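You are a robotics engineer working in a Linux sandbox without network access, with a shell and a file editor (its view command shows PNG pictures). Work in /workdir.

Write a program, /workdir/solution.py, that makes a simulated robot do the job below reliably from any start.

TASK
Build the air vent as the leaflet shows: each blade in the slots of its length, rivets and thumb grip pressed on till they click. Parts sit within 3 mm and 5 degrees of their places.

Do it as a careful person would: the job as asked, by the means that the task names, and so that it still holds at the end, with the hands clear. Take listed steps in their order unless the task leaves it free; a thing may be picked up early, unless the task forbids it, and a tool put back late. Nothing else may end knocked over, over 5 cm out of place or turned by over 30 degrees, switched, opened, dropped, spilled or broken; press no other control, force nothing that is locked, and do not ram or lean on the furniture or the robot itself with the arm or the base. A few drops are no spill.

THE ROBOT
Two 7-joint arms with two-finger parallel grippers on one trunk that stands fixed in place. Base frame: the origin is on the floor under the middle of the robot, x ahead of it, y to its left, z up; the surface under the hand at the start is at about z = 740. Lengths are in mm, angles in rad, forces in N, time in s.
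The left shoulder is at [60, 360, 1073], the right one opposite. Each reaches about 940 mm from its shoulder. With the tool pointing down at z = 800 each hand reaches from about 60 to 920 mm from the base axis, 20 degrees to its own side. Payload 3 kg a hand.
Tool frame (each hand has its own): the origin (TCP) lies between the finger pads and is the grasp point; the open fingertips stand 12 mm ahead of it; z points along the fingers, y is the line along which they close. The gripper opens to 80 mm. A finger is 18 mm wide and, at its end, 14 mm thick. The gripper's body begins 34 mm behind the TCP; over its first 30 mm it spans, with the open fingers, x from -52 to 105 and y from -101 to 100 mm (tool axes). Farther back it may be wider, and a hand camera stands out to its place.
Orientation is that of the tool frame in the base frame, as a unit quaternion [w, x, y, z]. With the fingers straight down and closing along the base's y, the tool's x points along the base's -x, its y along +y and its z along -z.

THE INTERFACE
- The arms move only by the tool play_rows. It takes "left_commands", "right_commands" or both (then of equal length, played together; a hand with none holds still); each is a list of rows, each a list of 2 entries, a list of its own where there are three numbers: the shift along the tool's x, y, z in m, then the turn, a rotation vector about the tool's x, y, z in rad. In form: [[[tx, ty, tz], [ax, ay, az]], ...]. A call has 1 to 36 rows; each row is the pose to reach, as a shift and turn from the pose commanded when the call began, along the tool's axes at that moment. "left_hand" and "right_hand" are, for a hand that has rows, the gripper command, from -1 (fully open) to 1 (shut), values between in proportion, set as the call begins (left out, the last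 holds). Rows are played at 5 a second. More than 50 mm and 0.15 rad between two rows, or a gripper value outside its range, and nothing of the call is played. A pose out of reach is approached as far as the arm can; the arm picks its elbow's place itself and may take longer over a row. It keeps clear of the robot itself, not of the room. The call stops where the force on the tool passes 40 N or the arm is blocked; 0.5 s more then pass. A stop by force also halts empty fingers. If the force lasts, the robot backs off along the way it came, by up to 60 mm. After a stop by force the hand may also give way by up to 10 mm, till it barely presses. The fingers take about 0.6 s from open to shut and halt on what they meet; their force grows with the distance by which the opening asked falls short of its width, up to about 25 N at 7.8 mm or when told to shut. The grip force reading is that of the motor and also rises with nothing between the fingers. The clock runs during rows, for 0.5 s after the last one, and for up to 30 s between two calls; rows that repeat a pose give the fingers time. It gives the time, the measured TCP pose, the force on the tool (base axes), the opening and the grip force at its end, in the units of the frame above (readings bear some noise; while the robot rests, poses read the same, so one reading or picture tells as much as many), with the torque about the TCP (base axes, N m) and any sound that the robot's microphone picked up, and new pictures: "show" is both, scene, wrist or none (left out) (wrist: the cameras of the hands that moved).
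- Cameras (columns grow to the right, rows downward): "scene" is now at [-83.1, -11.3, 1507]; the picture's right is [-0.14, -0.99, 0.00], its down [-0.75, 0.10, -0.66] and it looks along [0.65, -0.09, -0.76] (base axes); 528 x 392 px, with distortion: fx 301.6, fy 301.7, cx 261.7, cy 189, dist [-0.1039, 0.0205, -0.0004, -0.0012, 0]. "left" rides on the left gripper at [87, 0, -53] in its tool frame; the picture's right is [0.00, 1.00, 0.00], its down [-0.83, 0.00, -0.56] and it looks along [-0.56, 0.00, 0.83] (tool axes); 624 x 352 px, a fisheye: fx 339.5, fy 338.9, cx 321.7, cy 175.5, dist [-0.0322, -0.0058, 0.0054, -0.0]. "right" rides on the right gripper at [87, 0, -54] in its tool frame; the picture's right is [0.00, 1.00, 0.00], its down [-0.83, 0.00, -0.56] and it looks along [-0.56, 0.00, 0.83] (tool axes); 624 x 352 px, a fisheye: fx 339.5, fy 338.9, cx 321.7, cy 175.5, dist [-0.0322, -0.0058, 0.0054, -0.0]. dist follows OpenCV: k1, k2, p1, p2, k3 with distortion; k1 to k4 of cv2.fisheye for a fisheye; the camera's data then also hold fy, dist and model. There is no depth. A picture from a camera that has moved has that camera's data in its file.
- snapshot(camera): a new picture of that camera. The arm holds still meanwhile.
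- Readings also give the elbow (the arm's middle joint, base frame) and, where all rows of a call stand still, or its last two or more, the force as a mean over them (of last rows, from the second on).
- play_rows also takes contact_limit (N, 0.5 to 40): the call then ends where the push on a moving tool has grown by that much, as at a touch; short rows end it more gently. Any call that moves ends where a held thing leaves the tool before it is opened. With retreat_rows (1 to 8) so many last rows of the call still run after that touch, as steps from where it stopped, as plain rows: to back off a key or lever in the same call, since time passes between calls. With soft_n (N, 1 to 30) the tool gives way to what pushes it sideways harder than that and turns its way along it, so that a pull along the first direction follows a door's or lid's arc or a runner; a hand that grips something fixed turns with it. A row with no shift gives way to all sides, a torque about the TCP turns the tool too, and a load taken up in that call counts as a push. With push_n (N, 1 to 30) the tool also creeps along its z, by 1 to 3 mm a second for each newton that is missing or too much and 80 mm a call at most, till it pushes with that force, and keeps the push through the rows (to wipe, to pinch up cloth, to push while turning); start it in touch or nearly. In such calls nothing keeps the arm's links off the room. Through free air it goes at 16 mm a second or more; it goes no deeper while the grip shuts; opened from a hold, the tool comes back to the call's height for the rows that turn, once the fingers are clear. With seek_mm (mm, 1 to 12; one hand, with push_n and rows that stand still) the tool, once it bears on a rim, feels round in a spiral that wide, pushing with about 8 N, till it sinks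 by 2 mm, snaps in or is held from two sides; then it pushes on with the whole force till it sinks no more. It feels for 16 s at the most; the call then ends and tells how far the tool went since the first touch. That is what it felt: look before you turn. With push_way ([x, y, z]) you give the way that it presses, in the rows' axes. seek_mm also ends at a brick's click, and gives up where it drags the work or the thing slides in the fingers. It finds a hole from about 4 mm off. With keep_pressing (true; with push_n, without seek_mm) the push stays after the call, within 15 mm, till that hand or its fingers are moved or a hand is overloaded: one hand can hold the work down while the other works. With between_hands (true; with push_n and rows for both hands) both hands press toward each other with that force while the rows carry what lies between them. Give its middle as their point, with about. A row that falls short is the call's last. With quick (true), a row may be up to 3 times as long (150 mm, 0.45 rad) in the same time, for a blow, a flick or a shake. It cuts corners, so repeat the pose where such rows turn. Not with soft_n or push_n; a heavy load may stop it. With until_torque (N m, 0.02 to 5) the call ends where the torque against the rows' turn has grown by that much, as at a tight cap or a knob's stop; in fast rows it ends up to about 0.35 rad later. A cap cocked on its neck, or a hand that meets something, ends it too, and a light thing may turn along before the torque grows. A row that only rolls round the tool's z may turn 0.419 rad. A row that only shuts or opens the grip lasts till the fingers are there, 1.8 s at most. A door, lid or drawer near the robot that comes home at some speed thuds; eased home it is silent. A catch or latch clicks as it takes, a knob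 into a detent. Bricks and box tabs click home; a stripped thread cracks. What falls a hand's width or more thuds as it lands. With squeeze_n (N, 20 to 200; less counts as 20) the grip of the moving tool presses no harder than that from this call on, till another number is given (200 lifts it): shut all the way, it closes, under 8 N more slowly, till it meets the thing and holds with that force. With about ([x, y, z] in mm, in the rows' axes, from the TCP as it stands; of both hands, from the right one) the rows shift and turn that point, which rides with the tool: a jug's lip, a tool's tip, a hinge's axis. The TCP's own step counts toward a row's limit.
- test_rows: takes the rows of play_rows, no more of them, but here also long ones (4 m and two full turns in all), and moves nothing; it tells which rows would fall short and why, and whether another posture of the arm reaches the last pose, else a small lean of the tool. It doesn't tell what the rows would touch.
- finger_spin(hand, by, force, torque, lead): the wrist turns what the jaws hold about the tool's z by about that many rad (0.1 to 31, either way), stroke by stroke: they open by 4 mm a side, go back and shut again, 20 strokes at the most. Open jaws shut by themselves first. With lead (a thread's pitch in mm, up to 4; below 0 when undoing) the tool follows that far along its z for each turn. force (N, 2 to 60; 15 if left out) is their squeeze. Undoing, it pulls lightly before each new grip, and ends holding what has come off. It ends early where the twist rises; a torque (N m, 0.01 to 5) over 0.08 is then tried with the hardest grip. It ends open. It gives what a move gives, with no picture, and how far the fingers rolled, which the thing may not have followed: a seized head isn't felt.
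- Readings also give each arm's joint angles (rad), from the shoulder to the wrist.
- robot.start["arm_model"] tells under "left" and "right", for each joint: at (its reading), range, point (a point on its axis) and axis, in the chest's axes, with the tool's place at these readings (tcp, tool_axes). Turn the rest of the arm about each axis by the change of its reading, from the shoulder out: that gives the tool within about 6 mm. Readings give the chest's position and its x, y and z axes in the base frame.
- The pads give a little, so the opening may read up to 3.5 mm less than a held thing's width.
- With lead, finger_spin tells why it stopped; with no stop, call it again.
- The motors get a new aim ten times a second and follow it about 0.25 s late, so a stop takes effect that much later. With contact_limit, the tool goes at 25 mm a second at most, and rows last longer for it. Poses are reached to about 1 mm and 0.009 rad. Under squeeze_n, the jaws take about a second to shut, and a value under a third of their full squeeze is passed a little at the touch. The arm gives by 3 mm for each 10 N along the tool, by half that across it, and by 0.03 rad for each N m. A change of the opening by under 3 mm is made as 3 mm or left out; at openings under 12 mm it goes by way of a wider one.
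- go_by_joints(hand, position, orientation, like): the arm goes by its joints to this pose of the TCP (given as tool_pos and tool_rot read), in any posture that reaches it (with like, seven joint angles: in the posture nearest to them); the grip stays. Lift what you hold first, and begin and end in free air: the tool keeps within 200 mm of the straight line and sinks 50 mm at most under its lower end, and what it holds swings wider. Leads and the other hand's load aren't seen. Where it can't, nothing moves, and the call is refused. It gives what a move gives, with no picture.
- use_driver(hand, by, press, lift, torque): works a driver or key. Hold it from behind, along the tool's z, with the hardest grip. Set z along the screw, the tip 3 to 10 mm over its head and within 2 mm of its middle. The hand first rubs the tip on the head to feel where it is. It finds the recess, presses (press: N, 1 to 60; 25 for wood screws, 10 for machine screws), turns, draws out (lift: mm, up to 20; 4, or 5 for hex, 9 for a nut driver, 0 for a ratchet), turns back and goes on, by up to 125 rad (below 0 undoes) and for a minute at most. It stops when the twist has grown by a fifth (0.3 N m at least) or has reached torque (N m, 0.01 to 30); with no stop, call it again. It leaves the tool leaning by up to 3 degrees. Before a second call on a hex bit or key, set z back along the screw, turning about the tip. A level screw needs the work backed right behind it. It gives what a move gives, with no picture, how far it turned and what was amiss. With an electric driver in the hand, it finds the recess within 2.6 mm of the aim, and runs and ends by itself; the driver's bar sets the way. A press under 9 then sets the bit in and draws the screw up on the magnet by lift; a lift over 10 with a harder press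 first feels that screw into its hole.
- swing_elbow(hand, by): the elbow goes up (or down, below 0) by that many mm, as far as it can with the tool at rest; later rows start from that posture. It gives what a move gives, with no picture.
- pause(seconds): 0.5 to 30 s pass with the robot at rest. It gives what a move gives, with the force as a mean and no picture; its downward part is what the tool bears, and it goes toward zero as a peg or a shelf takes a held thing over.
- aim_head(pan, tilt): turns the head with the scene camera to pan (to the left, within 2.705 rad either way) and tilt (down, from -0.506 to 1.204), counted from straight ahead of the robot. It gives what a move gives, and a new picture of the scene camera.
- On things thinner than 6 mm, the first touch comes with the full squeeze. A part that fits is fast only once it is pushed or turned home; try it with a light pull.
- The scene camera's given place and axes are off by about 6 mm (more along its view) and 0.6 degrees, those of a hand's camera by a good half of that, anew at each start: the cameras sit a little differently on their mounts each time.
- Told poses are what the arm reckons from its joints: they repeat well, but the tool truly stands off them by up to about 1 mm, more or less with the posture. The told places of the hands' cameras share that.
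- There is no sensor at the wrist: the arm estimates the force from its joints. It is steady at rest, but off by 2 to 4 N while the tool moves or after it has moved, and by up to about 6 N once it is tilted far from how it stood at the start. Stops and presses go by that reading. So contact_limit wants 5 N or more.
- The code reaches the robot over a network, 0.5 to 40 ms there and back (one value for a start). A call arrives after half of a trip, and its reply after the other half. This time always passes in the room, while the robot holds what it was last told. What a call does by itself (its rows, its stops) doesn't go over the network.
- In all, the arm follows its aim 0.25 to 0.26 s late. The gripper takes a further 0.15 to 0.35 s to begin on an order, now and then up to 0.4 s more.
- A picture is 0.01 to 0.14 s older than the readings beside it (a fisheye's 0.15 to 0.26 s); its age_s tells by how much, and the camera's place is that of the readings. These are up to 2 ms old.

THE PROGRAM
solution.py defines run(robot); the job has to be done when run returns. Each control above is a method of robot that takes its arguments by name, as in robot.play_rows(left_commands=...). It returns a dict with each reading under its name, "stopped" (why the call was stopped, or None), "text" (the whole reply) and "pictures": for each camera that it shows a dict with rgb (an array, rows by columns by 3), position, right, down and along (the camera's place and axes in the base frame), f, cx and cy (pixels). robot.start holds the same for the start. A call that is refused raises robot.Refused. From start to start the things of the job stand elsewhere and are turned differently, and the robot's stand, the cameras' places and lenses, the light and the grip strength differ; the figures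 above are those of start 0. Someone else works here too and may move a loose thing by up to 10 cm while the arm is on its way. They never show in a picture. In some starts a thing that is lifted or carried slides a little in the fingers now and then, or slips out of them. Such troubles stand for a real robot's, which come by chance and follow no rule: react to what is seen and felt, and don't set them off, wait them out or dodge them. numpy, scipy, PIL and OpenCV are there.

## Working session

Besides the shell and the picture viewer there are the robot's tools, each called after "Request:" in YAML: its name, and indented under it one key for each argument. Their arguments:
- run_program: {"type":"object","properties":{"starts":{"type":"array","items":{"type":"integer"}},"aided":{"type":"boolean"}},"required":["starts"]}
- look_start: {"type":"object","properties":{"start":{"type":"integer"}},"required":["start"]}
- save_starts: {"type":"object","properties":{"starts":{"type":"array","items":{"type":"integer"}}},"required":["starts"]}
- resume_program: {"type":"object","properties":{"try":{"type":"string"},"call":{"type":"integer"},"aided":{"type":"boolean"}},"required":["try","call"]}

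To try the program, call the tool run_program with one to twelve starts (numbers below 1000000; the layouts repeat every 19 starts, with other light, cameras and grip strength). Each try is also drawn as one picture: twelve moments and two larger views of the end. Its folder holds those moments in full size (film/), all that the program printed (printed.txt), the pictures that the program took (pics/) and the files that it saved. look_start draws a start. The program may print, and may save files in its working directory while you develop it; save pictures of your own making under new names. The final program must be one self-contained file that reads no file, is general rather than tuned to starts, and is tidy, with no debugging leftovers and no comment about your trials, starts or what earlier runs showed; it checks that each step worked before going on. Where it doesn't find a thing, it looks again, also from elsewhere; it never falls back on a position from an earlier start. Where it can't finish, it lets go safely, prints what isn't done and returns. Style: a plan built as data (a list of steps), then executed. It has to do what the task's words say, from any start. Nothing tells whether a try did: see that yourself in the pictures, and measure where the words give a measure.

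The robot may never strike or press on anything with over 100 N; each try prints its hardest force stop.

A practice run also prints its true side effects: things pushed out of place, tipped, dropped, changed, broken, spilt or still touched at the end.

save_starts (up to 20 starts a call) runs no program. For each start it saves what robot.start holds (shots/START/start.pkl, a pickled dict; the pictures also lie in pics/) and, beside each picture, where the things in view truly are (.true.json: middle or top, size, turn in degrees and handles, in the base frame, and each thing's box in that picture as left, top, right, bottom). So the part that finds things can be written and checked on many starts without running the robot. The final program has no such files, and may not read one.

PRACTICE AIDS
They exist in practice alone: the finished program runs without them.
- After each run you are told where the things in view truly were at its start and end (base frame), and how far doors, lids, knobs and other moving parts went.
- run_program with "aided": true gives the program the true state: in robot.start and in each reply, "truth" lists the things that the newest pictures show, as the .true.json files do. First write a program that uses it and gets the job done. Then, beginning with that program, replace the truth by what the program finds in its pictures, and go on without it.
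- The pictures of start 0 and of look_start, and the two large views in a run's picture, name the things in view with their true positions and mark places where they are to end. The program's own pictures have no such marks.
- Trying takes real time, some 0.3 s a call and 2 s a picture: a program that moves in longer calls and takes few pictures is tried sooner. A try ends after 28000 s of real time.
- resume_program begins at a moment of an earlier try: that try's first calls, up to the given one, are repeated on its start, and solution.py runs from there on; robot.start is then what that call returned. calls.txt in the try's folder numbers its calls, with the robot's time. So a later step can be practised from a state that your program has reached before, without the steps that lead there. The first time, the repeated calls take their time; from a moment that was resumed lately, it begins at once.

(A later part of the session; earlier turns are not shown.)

```bash
cd /workdir && dev/build.sh && cat dev/src/10_geometry.py dev/src/30_shapes.py dev/src/35_kinds.py; grep -n -i -E "open\(|pickle|truth|debug|trial|start [0-9]|earlier run|TODO|import " solution.py
```

```text
2469 solution.py
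"""Builds the air vent: seven blades, two keeper rails, four push rivets and the thumb grip.

PLAN, at the end, lists the steps. Things are found with the hands' cameras, first by colour and then by fitting their
outlines to the pictures' edges. One hand sets a part in while the other watches it from the side. A part counts as
built in once it is seen in its seat or, if it has to click, once the click is heard.

Lengths are in mm, angles in rad; a pose is a 4 x 4 matrix in the base frame.
"""
import contextlib
import functools
import heapq
import itertools
import re
from dataclasses import dataclass, field, replace

import cv2
import numpy as np
from scipy.optimize import linear_sum_assignment
from scipy.spatial.transform import Rotation

X, Y, Z = np.eye(3)
TABLE = 740.0


class Trouble(Exception):
    """A step did not work out; it may be tried again."""


class Missing(Trouble):
    """A thing cannot be seen."""


# ---------------------------------------------------------------- poses

def pose(place=(0, 0, 0), axes=None):
    out = np.eye(4)
    out[:3, 3] = place
    if axes is not None:
        out[:3, :3] = axes
    return out


def many_poses(places, rotations):
    out = np.tile(np.eye(4), (len(places), 1, 1))
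    out[:, :3, 3], out[:, :3, :3] = places, rotations.as_matrix()
    return out


def shift(x=0.0, y=0.0, z=0.0):
    return pose((x, y, z))


def turn(axis, angle=1.0):
    return pose(axes=Rotation.from_rotvec(np.asarray(axis, float) * angle).as_matrix())


def flat(x, y, z, yaw):
    return shift(x, y, z) @ turn(Z, yaw)


def inverse(t):
    return pose(-t[:3, :3].T @ t[:3, 3], t[:3, :3].T)


def carry(t, points):
    return np.asarray(points, float) @ t[:3, :3].T + t[:3, 3]


def nudge(step):
    """The pose for a shift and a rotation vector."""
    return pose(step[:3], Rotation.from_rotvec(step[3:6]).as_matrix())


def step_between(a, b):
    """Shift and rotation vector from a to b, in a's axes."""
    d = inverse(a) @ b
    return np.r_[d[:3, 3], Rotation.from_matrix(d[:3, :3]).as_rotvec()]


def apart(a, b):
    """Distance and angle between two poses."""
    step = step_between(a, b)
    return np.linalg.norm(step[:3]), np.linalg.norm(step[3:])


def between(a, b, stride, swing):
    """Poses along the straight way from a to b, b included."""
    step = step_between(a, b)
    count = int(max(1, np.ceil(np.linalg.norm(step[:3]) / stride), np.ceil(np.linalg.norm(step[3:]) / swing)))
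    return [a @ nudge(step * (k + 1) / count) for k in range(count)]


def nearest_on(a, b, t):
    """The pose on the straight way from a to b that lies nearest to t."""
    step = step_between(a, b)
    return a @ nudge(step * np.clip(step_between(a, t)[:3] @ step[:3] / (step[:3] @ step[:3] + 1e-9), 0, 1))


def lifted(t, height):
    return shift(z=height) @ t


def bulge(places):
    """How far the places stray from an even way between the first and the last."""
    return np.linalg.norm(places - np.linspace(places[0], places[-1], len(places)), axis=1).max()


def heading(vector):
    return float(np.arctan2(vector[1], vector[0]))


def unit(vector):
    return vector / (np.linalg.norm(vector, axis=-1, keepdims=True) + 1e-12)


def squared_up(axes):
    u, _, vt = np.linalg.svd(axes)
    return u @ vt


# ---------------------------------------------------------------- clearance

class Blocks:
    """Rounded boxes: poses (..., n, 4, 4), half sizes (n, 3) and radii (n)."""

    def __init__(self, poses, halves, radii):
        self.poses, self.halves, self.radii = poses, halves, radii

    @staticmethod
    def of(*boxes):
        """Each box is (low corner, high corner) or (low corner, high corner, radius)."""
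        low, high = (np.array([box[k] for box in boxes], float) for k in (0, 1))
        radii = np.array([box[2] if len(box) > 2 else 0.0 for box in boxes])
        return Blocks(np.array([pose(p) for p in (low + high) / 2]), np.abs(high - low) / 2, radii)

    @staticmethod
    def join(groups):
        lead = np.broadcast_shapes(*(g.poses.shape[:-3] for g in groups))
        poses = [np.broadcast_to(g.poses, lead + g.poses.shape[-3:]) for g in groups]
        return Blocks(np.concatenate(poses, axis=-3), np.vstack([g.halves for g in groups]),
                      np.concatenate([g.radii for g in groups]))

    def at(self, t):
        return Blocks(np.asarray(t)[..., None, :, :] @ self.poses, self.halves, self.radii)

    def grown(self, margin):
        return Blocks(self.poses, self.halves, self.radii + margin)

    def corners(self):
        signs = np.array(list(itertools.product((-1, 1), repeat=3)))
        return np.array([carry(t, signs * half) for t, half in zip(self.poses, self.halves + self.radii[:, None])])

    def bottom(self):
        return self.corners()[..., 2].min()

    def gap(self, other, limit=30.0):
        """The least distance to the other blocks (below 0: they overlap), told up to limit."""
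        lead = np.broadcast_shapes(self.poses.shape[:-3], other.poses.shape[:-3])
        a, b = (np.broadcast_to(g.poses, lead + g.poses.shape[-3:]).reshape(-1, len(g.radii), 4, 4)
                for g in (self, other))
        offset = b[:, None, :, :3, 3] - a[:, :, None, :3, 3]
        inside = np.abs(np.einsum('nijk,njkl->nijl', offset, b[..., :3, :3])) - other.halves
        rough = (np.linalg.norm(np.maximum(inside, 0), axis=-1) - other.radii
                 - (np.linalg.norm(self.halves, axis=1) + self.radii)[:, None])
        n, i, j = np.nonzero(rough < limit)
        axes_a, axes_b, offset = a[n, i, :3, :3].swapaxes(1, 2), b[n, j, :3, :3].swapaxes(1, 2), offset[n, i, j]
        crossed = np.cross(axes_a[:, :, None], axes_b[:, None, :]).reshape(-1, 9, 3)
        ways = unit(np.concatenate([axes_a, axes_b, crossed, offset[:, None]], axis=1))
        spread = (np.abs(ways @ axes_a.swapaxes(1, 2)) @ self.halves[i, :, None]
                  + np.abs(ways @ axes_b.swapaxes(1, 2)) @ other.halves[j, :, None])
        gaps = (np.abs(ways @ offset[..., None]) - spread)[..., 0]
        gaps[np.linalg.norm(ways, axis=-1) < 0.5] = -np.inf
        least = np.full(len(a), float(limit))
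        np.minimum.at(least, n, gaps.max(axis=1) - self.radii[i] - other.radii[j])
        return least.reshape(lead)

    def hide(self, eye, points, slack=0.3):
        """Which points lie behind these blocks as seen from the place eye."""
        axes, offsets = self.poses[:, :3, :3], eye - self.poses[:, :3, 3]
        halves = self.halves + self.radii[:, None]
        rays = unit(points - eye)
        nearest = -rays @ offsets.T
        n, m = np.nonzero((offsets ** 2).sum(axis=1) - np.maximum(nearest, 0) ** 2 < (halves ** 2).sum(axis=1))
        start = np.einsum('mk,mkl->ml', offsets, axes)[m]
        way = np.einsum('nk,nkl->nl', rays[n], axes[m]) + 1e-12
        first, second = (-halves[m] - start) / way, (halves[m] - start) / way
        enter, leave = np.minimum(first, second).max(axis=1), np.maximum(first, second).min(axis=1)
        hidden = np.zeros(len(points), bool)
        hidden[n[(enter < leave) & (leave > 0) & (enter < np.linalg.norm(points[n] - eye, axis=1) - slack)]] = True
        return hidden


# ---------------------------------------------------------------- outlines

@dataclass
class Outline:
    """Points on a thing's edges, each with its direction and the normals of the two faces that meet there."""
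    points: np.ndarray
    along: np.ndarray
    faces: np.ndarray
    sharp: np.ndarray
    bright: np.ndarray

    @staticmethod
    def edge(a, b, first, second, sharp=True, bright=False, step=2.0, trim=0.9):
        """An edge that is not sharp shows only as a silhouette; bright: the first face is the lighter side."""
        a, b = np.array(a, float), np.array(b, float)
        length = np.linalg.norm(b - a)
        count = max(1, round((length - 2 * trim) / step))
        steps = length / 2 + ((np.arange(count) + 0.5) / count - 0.5) * max(length - 2 * trim, 0)
        along = np.tile(unit(b - a), (count, 1))
        faces = np.tile(unit(np.array([first, second], float)), (count, 1, 1))
        return Outline(a + steps[:, None] * along, along, faces, np.full(count, sharp), np.full(count, bright))

    @staticmethod
    def join(pieces):
        return Outline(*(np.concatenate(column) for column in zip(*(vars(piece).values() for piece in pieces))))

    @staticmethod
    def rim(corners, z, up=1, **style):
        """The border of a level face; its corners run anticlockwise, or clockwise round an opening."""
        return Outline.join([Outline.edge((*a, z), (*b, z), up * Z, (b[1] - a[1], a[0] - b[0], 0), **style)
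                             for a, b in zip(corners, [*corners[1:], corners[0]])])

    @staticmethod
    def hole(x, y, z, radius, up=1):
        corners = [(x + radius * np.cos(a), y - radius * np.sin(a)) for a in np.arange(12) * np.pi / 6]
        return Outline.rim(corners, z, up, bright=True)

    @staticmethod
    def prism(corners, low, high, step=2.0):
        pieces = [Outline.rim(corners, high, step=step), Outline.rim(corners, low, -1, step=step)]
        for before, corner, after in zip(*(np.roll(corners, k, axis=0) for k in (1, 0, -1))):
            first, second = (np.cross((*way, 0), Z) for way in (corner - before, after - corner))
            if np.cross(first, second)[2] > 0:
                pieces.append(Outline.edge((*corner, low), (*corner, high), first, second,
                                           step=min(step, (high - low) / 8)))
        return Outline.join(pieces)

    @staticmethod
    def bevel(x, y, z, size):
        """The silhouettes of a bevelled top face at the height z."""
        pieces = []
        for k, (out, side) in enumerate(((x, y), (y, x)) * 2):
            for inset, first in ((0, X), (size, Z)):
                a, b = ((out - inset, s * (side - inset), z - size + inset) for s in (-1, 1))
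                pieces.append(Outline.edge(a, b, first, X + Z, False, step=1).at(turn(Z, k * np.pi / 2)))
        return Outline.join(pieces)

    @staticmethod
    def lathe(profile, sides=32):
        """A turned part; the profile lists (radius, z) from the bottom up."""
        normals = unit(np.array([(b[1] - a[1], 0, a[0] - b[0]) for a, b in itertools.pairwise(profile)]))
        half = turn(Z, np.pi / sides)[:3, :3]
        pieces = []
        for (r, z), (r2, z2), normal, following in zip(profile, profile[1:], normals, [*normals[1:], None]):
            if z2 > z:
                pieces.append(Outline.edge((r, 0, z), (r2, 0, z2), half.T @ normal, half @ normal, False,
                                           step=1, trim=0.5))
            if following is not None and np.cross(following, normal)[1] > 0:
                pieces.append(Outline.edge((r2, -0.1, z2), (r2, 0.1, z2), normal, following, normal @ following < 0.3))
        return Outline.join([Outline.join(pieces).at(turn(Z, 2 * np.pi * k / sides)) for k in range(sides)])

    def at(self, t):
        axes = t[:3, :3].T
        return Outline(carry(t, self.points), self.along @ axes, self.faces @ axes, self.sharp, self.bright)

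    def bevelled(self, size):
        """The outline with its points in the middles of bevels of that size."""
        return Outline(self.points - size / 2 * self.faces.sum(axis=1), self.along, self.faces, self.sharp, self.bright)

    def only(self, keep):
        return Outline(*(column[keep] for column in vars(self).values()))

    def turned_to(self, eyes):
        """Which points show from the places eyes (..., 3), leaving aside what may hide them."""
        facing = np.einsum('...nk,nfk->...nf', unit(eyes[..., None, :] - self.points), self.faces)
        silhouette = (facing[..., 0] > 0) != (facing[..., 1] > 0)
        crease = self.sharp & (facing.min(axis=-1) > 0.17)
        return np.where(self.bright, facing[..., 0] > 0.05, silhouette | crease)

    def outward(self):
        """The way out of the first face across the edge."""
        first, second = self.faces[:, 0], self.faces[:, 1]
        return unit(second - first * (first * second).sum(axis=1, keepdims=True))


def finger_outline(opening):
    """The edges of the dark pads and of the metal behind them, as the hand's own camera sees them."""
    pieces = []
    for s in (-1, 1):
        inner, joint, outer = (s * (opening / 2 + depth) for depth in (1.0, 9.02, 13.9))
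        front, root, tip = 9.6, -5.4, 8.33
        pieces += [Outline.edge((front, joint, root), (front, joint, tip), X, -s * Y, bright=True, step=1, trim=1.5),
                   Outline.edge((front, joint, root), (-front, joint, root), -Z, -s * Y, bright=True, step=1, trim=2),
                   Outline.edge((front, inner, tip), (front, joint, tip), X, Z, step=1),
                   Outline.edge((9.92, joint, tip), (9.92, outer, tip), X, Z, step=1),
                   Outline.edge((9.92, outer, root), (9.92, outer, tip), X, s * Y, step=1, trim=1.5),
                   Outline.edge((-front, inner, root), (-front, joint, root), -Z, -X, step=1, trim=1.5)]
    return Outline.join(pieces)


# ---------------------------------------------------------------- the things

@dataclass(eq=False)
class Grasp:
    """A tool pose in a thing's frame, the thing's width there, and how much wider the fingers open for it."""
    tool: np.ndarray
    width: float
    spare: float
    cost: float = 0.0


@dataclass(eq=False)
class Kind:
    """A sort of thing: x runs along it and z points up once it is built in.

    rests are the ways that it can lie on the table, the usual one first; twins turn it into itself; makeshifts are
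    grasps for where there is no room for a better one.
    """
    name: str
    colour: str
    blocks: Blocks
    outline: Outline
    rests: list
    grasps: list = field(default_factory=list)
    twins: list = field(default_factory=lambda: [np.eye(4), HALF_TURN])
    makeshifts: list = field(default_factory=list)

    @property
    def size(self):
        return float(np.abs(self.blocks.corners()).max())

    @property
    def slender(self):
        return self.size > 5 * np.abs(self.blocks.corners()[..., 1:]).max()


@dataclass(eq=False)
class Thing:
    """local is its pose on its base: another thing, a hand, or None for the table.

    sure: it was seen from close by and not touched since. fallen: it may lie anyhow, also on other things.
    """
    kind: Kind
    local: np.ndarray
    base: object = None
    sure: bool = False
    fallen: bool = False

    @property
    def pose(self):
        return self.local if self.base is None else self.base.pose @ self.local

    @property
    def blocks(self):
        return self.kind.blocks.at(self.pose)

    def put(self, place, base):
        self.local, self.base = place if base is None else inverse(base.pose) @ place, base

    def least_turned(self, place):
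        """Of the poses in which the thing looks as it does at that place, the one turned least from its own."""
        return min((place @ twin for twin in self.kind.twins), key=lambda twin: apart(twin, self.pose)[1])


TAPER = 0.2
SLOT_ROWS = (60, 40, 20, 0, -20, -40, -60)
RACK_ROWS = (-78, -52, -26, 0, 26, 52, 78)
ON_SIDE, UPSIDE_DOWN, HALF_TURN = turn(X, np.pi / 2), turn(X, np.pi), turn(Z, np.pi)
TILTS = (0, -0.2, 0.2, -0.42, 0.42)
STEEP_TILTS = (*TILTS, -0.62, 0.62, -0.8, 0.8)


def resting(height, tip=np.eye(4)):
    return shift(z=TABLE + height) @ tip


def oblong(x, y):
    return np.array([(x, -y), (x, y), (-x, y), (-x, -y)], float)


def mirrored(half):
    """A closed profile from its right half, listed from the bottom up."""
    return np.array([*half, *((-x, y) for x, y in reversed(half))], float)


def column(radius, low, high):
    across, wide = radius * np.cos(np.pi / 8), radius * np.sin(np.pi / 8)
    slab = Blocks.of(((-across, -wide, low), (across, wide, high)))
    return Blocks.join([slab.at(turn(Z, k * np.pi / 4)) for k in range(4)])


def pinches(faces, width, bite, spare, offsets=(0,), tilts=TILTS, cost=0.0):
    """Grasps that reach bite deep past a face (a pose with z out of it and y across it); the first offset is best."""
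    return [Grasp(face @ tool_pose((offset, 0, 4 + 8.4 * np.cos(tilt) + 5.5 * abs(np.sin(tilt)) - bite), 0, tilt),
                  width, spare, cost + abs(offset - offsets[0]) / 50 + 2 * abs(tilt))
            for face in faces for offset in offsets for tilt in tilts]


def both_ways(face):
    return [face, face @ HALF_TURN]


def blade_length(row):
    return round(161 + 2 * TAPER * row)


def on_side_bar(side, y, z=0.0):
    """A pose on the middle line of one of the frame's two slotted bars, with x along the bar."""
    return flat(side * (81 + TAPER * y), y, z, np.arctan2(1, side * TAPER))


def frame_kind():
    def trapezium(x, y):
        return mirrored([(x - TAPER * y, -y), (x + TAPER * y, y)])

    slots = [(x + TAPER * row, row + y) for row in SLOT_ROWS[::-1]
             for x, y in ((71.54, -2.3), (81.1, -2.3), (81.1, 2.3), (72.46, 2.3))]
    opening = mirrored([(72 - 76 * TAPER, -76), *slots, (72 + 76 * TAPER, 76)])[::-1]
    outline = Outline.join([Outline.rim(opening, 0, bright=True, trim=1.5, step=2.5),
                            Outline.rim(trapezium(90.2, 83.1), 0, bright=True, trim=3, step=3),
                            Outline.rim(trapezium(96.3, 89.4), -12.2, bright=True, trim=3, step=3),
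                            *(Outline.hole(*on_side_bar(s, y)[:2, 3], 0, 2.87) for s in (-1, 1) for y in (-74, 74))])
    bar = Blocks.of(((-83, -8.8, -14), (83, 8.8, 0)), ((-88, -15, -14), (88, 15, -12.3)))
    ends = Blocks.of(((-105, 76, -14), (105, 83, 0)), ((-73, -83, -14), (73, -76, 0)))
    pins = [Blocks.of(((-2, -2, 0), (2, 2, 6))).at(on_side_bar(s, y)) for s in (-1, 1) for y in (-30, 30)]
    blocks = Blocks.join([bar.at(on_side_bar(-1, 0)), bar.at(on_side_bar(1, 0)), ends, *pins])
    grasps = [*pinches([*both_ways(shift(y=79.5)), *both_ways(shift(y=-79.5))], 7, 8, 8, tilts=(0,)),
              *pinches([*both_ways(on_side_bar(-1, 10)), *both_ways(on_side_bar(1, 10))], 17.8, 8, 8, tilts=(0,))]
    return Kind('frame', 'pale', blocks, outline, [resting(14)], grasps, [np.eye(4)])


def blade_kind(row):
    silver = row == 0
    end = blade_length(row) / 2
    body = end - 11
    nub = [(17.5, 10), (17.5, 13), (13.5, 13), (13.5, 10)] if silver else []
    profile = mirrored([(body - 1.2, -10), (body, -8.8), (body, -5.5), (end, -5.5), (end, 1.5), (body, 1.5),
                        (body, 8.8), (body - 1.2, 10), *nub])
    boxes = [((-body, -2, -10), (body, 2, 10)), ((-end, -2, -5.5), (end, 2, 1.5))]
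    boxes += [((s * 13.5, -2, 10), (s * 17.5, 2, 13)) for s in (-1, 1) if silver]
    grasps = [*pinches([shift(z=10)], 4, 7.3, 8, (min(68 - end, 0), 20, 35 - end, end - 35)),
              *pinches([shift(z=10)], 4, 7.3, 3.1, (min(68 - end, 0), 20), (0,), cost=3),
              *pinches(both_ways(ON_SIDE @ shift(z=2)), 20, 3.2, 10, (-42, 42), (0, -0.2), cost=2),
              *pinches(both_ways(ON_SIDE @ shift(z=2)), 20, 7, 10, (-42, 42), (0, -0.2), cost=1)]
    makeshifts = [*pinches([shift(z=10)], 4, 7.3, 8, (20 - end, end - 20), (0,)),
                  *pinches([shift(z=10)], 4, 5.5, 5, (0, 35 - end, end - 35, 20 - end, end - 20), (0,), cost=3),
                  *(grasp for spare, cost in ((10, 0), (6, 3))
                    for grasp in pinches(both_ways(ON_SIDE @ shift(z=2)), 20, 3.2, spare,
                                         (0, -21, 21, 16 - end, end - 16), (0,), cost))]
    outline = Outline.prism(profile, -2, 2, step=1.5).at(ON_SIDE)
    across = np.abs(outline.along[:, 1]) > 0.5
    outline = Outline.join([outline.only(across), outline.only(~across).bevelled(0.6)])
    return Kind(f'{"silver" if silver else "black"} {blade_length(row)} mm blade', 'pale' if silver else 'black',
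                Blocks.of(*boxes), outline, [resting(2, ON_SIDE), resting(10)], grasps, makeshifts=makeshifts)


def rail_kind():
    holes = [Outline.hole(x, 0, up * 4.5, 3.0, up) for x in (-75.5, -30.6, 30.6, 75.5) for up in (-1, 1)]
    grasps = [*pinches([shift(z=4.5)], 16, 4.3, 10, (0, -25, 25, -50, 50)),
              *pinches([ON_SIDE @ shift(z=8)], 9, 8, 10, (-45, 45), (0, -0.2), cost=1)]
    makeshifts = [*pinches([shift(z=4.5)], 16, 4.3, 6, (0, -35, 35, -70, 70), (0,)),
                  *pinches([ON_SIDE @ shift(z=8)], 9, 6, 6, (0, -35, 35, -70, 70), (0,))]
    return Kind('keeper rail', 'pale', Blocks.of(((-83, -8, -4.5), (83, 8, 4.5))),
                Outline.join([Outline.prism(oblong(83, 8), -4.5, 4.5), *holes]), [resting(4.5), resting(8, ON_SIDE)],
                grasps, [np.eye(4), HALF_TURN, UPSIDE_DOWN, UPSIDE_DOWN @ HALF_TURN], makeshifts)


def rivet_kind():
    profile = [(0, -19), (1.3, -19), (2.7, -16.6), (2.7, -5), (6.5, -5), (6.5, 3.4), (5.1, 5), (0, 5)]
    by_shank = shift(z=-15.3) @ turn(Y, np.pi / 2) @ shift(z=2.7)
    by_head = turn(Y, np.pi / 2) @ shift(z=6.5)
    by_ends = shift(z=-7) @ ON_SIDE @ shift(z=6.5)
    grasps = [*pinches([shift(z=5)], 13, 7.8, 8),
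              *pinches(both_ways(by_shank), 5.4, 7.5, 12, tilts=(0,)),
              *pinches([by_shank @ HALF_TURN], 5.4, 7.5, 12, (-2,), (-0.3, 0.3)),
              *pinches(both_ways(by_head), 13, 11.3, 10, tilts=STEEP_TILTS, cost=0.5),
              *pinches(both_ways(by_ends), 24, 11.3, 10, tilts=STEEP_TILTS, cost=1),
              *pinches([by_ends], 24, 11.3, 10, (-5, 5), (0,), cost=1.5),
              *pinches([UPSIDE_DOWN @ shift(z=19)], 5.4, 11, 10, tilts=(0,))]
    rests = [resting(6.5, ON_SIDE), resting(5, UPSIDE_DOWN), resting(19)]
    return Kind('rivet', 'pale', Blocks.join([column(6.5, -5, 5), column(2.7, -18, -5)]), Outline.lathe(profile),
                rests, grasps, [turn(Z, k * np.pi / 12) for k in range(24)])


def grip_kind():
    profile = mirrored([(2.2, -1), (2.2, -7), (3.2, -8), (6.5, -8), (6.5, 6.8)])
    sides = Outline.prism(profile, -13, 13, step=1).at(turn(Z, np.pi / 2) @ ON_SIDE)
    outline = Outline.join([sides.only(sides.points[:, 2] < 6.7), Outline.bevel(13, 6.5, 8, 1.2)])
    blocks = Blocks.of(((-13, -6.5, -1), (13, 6.5, 6.8)), ((-11.8, -5.3, 6.8), (11.8, 5.3, 8)),
                       *(((-13, s * 2.4, -8), (13, s * 6.5, -1)) for s in (-1, 1)))
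    across = turn(Z, np.pi / 2)
    grasps = [*pinches([shift(z=8)], 13, 7.3, 8),
              *pinches(both_ways(ON_SIDE @ shift(z=6.5) @ across), 26, 10, 12, tilts=STEEP_TILTS),
              *pinches(both_ways(ON_SIDE @ shift(z=6.5)), 16, 10, 10, tilts=STEEP_TILTS, cost=0.5),
              *pinches([UPSIDE_DOWN @ shift(z=8) @ across], 26, 10, 12, tilts=(0,)),
              *pinches(both_ways(turn(Y, np.pi / 2) @ shift(z=13)), 13, 10, 10, tilts=(0,), cost=1)]
    rests = [resting(6.5, ON_SIDE), resting(8), resting(8, UPSIDE_DOWN), resting(13, turn(Y, np.pi / 2))]
    return Kind('thumb grip', 'red', blocks, outline, rests, grasps)


def rack_kind():
    combs = [((s * 39, -88, 8), (s * 51, 88, 16)) for s in (-1, 1)]
    by_blades = [grasp for row in RACK_ROWS
                 for grasp in pinches([shift(0, row, 28)], 4, 7.3, 8, tilts=(0,), cost=abs(row) / 80)]
    return Kind('blade rack', 'wood', Blocks.of(((-60, -93, 0), (60, 93, 8)), *combs),
                Outline.prism(oblong(60, 93), 0, 8), [resting(0)], by_blades)


def stand_kind():
    return Kind('rivet stand', 'wood', Blocks.of(((-72, -20, 0), (72, 20, 20))), Outline.prism(oblong(72, 20), 0, 20),
                [resting(0)])


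def leaflet_kind():
    lean = turn(Y, -np.pi / 3)
    sheet = Outline.rim(oblong(149.7, 208.2) + (149.7, 0), 0, bright=True, step=5, trim=5).at(lean)
    blocks = Blocks.join([Blocks.of(((0, -210, -8), (302, 210, 0))).at(lean),
                          Blocks.of(((0, -212, -9), (185, 212, -2)))])
    return Kind('leaflet', 'pale', blocks, sheet, [resting(8.8)])


FRAME, RAIL, RIVET, GRIP = frame_kind(), rail_kind(), rivet_kind(), grip_kind()
RACK, STAND, LEAFLET = rack_kind(), stand_kind(), leaflet_kind()
BLADES = {row: blade_kind(row) for row in SLOT_ROWS}


9:import contextlib
10:import functools
11:import heapq
12:import itertools
13:import re
14:from dataclasses import dataclass, field, replace
16:import cv2
17:import numpy as np
18:from scipy.optimize import linear_sum_assignment
19:from scipy.spatial.transform import Rotation
```

```bash
cd /workdir && cp solution.py dev/final_037.py && md5sum solution.py && tail -5 solution.py
```

```text
59f0efa6c4fc826847e7131b595fa2b7  solution.py
            carry_out(builder, Builder.recover, ())
            break
        print(f'Done: {title}.')
    if not carry_out(builder, Builder.finish, ()):
        print('Not done: take the hands clear')
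```

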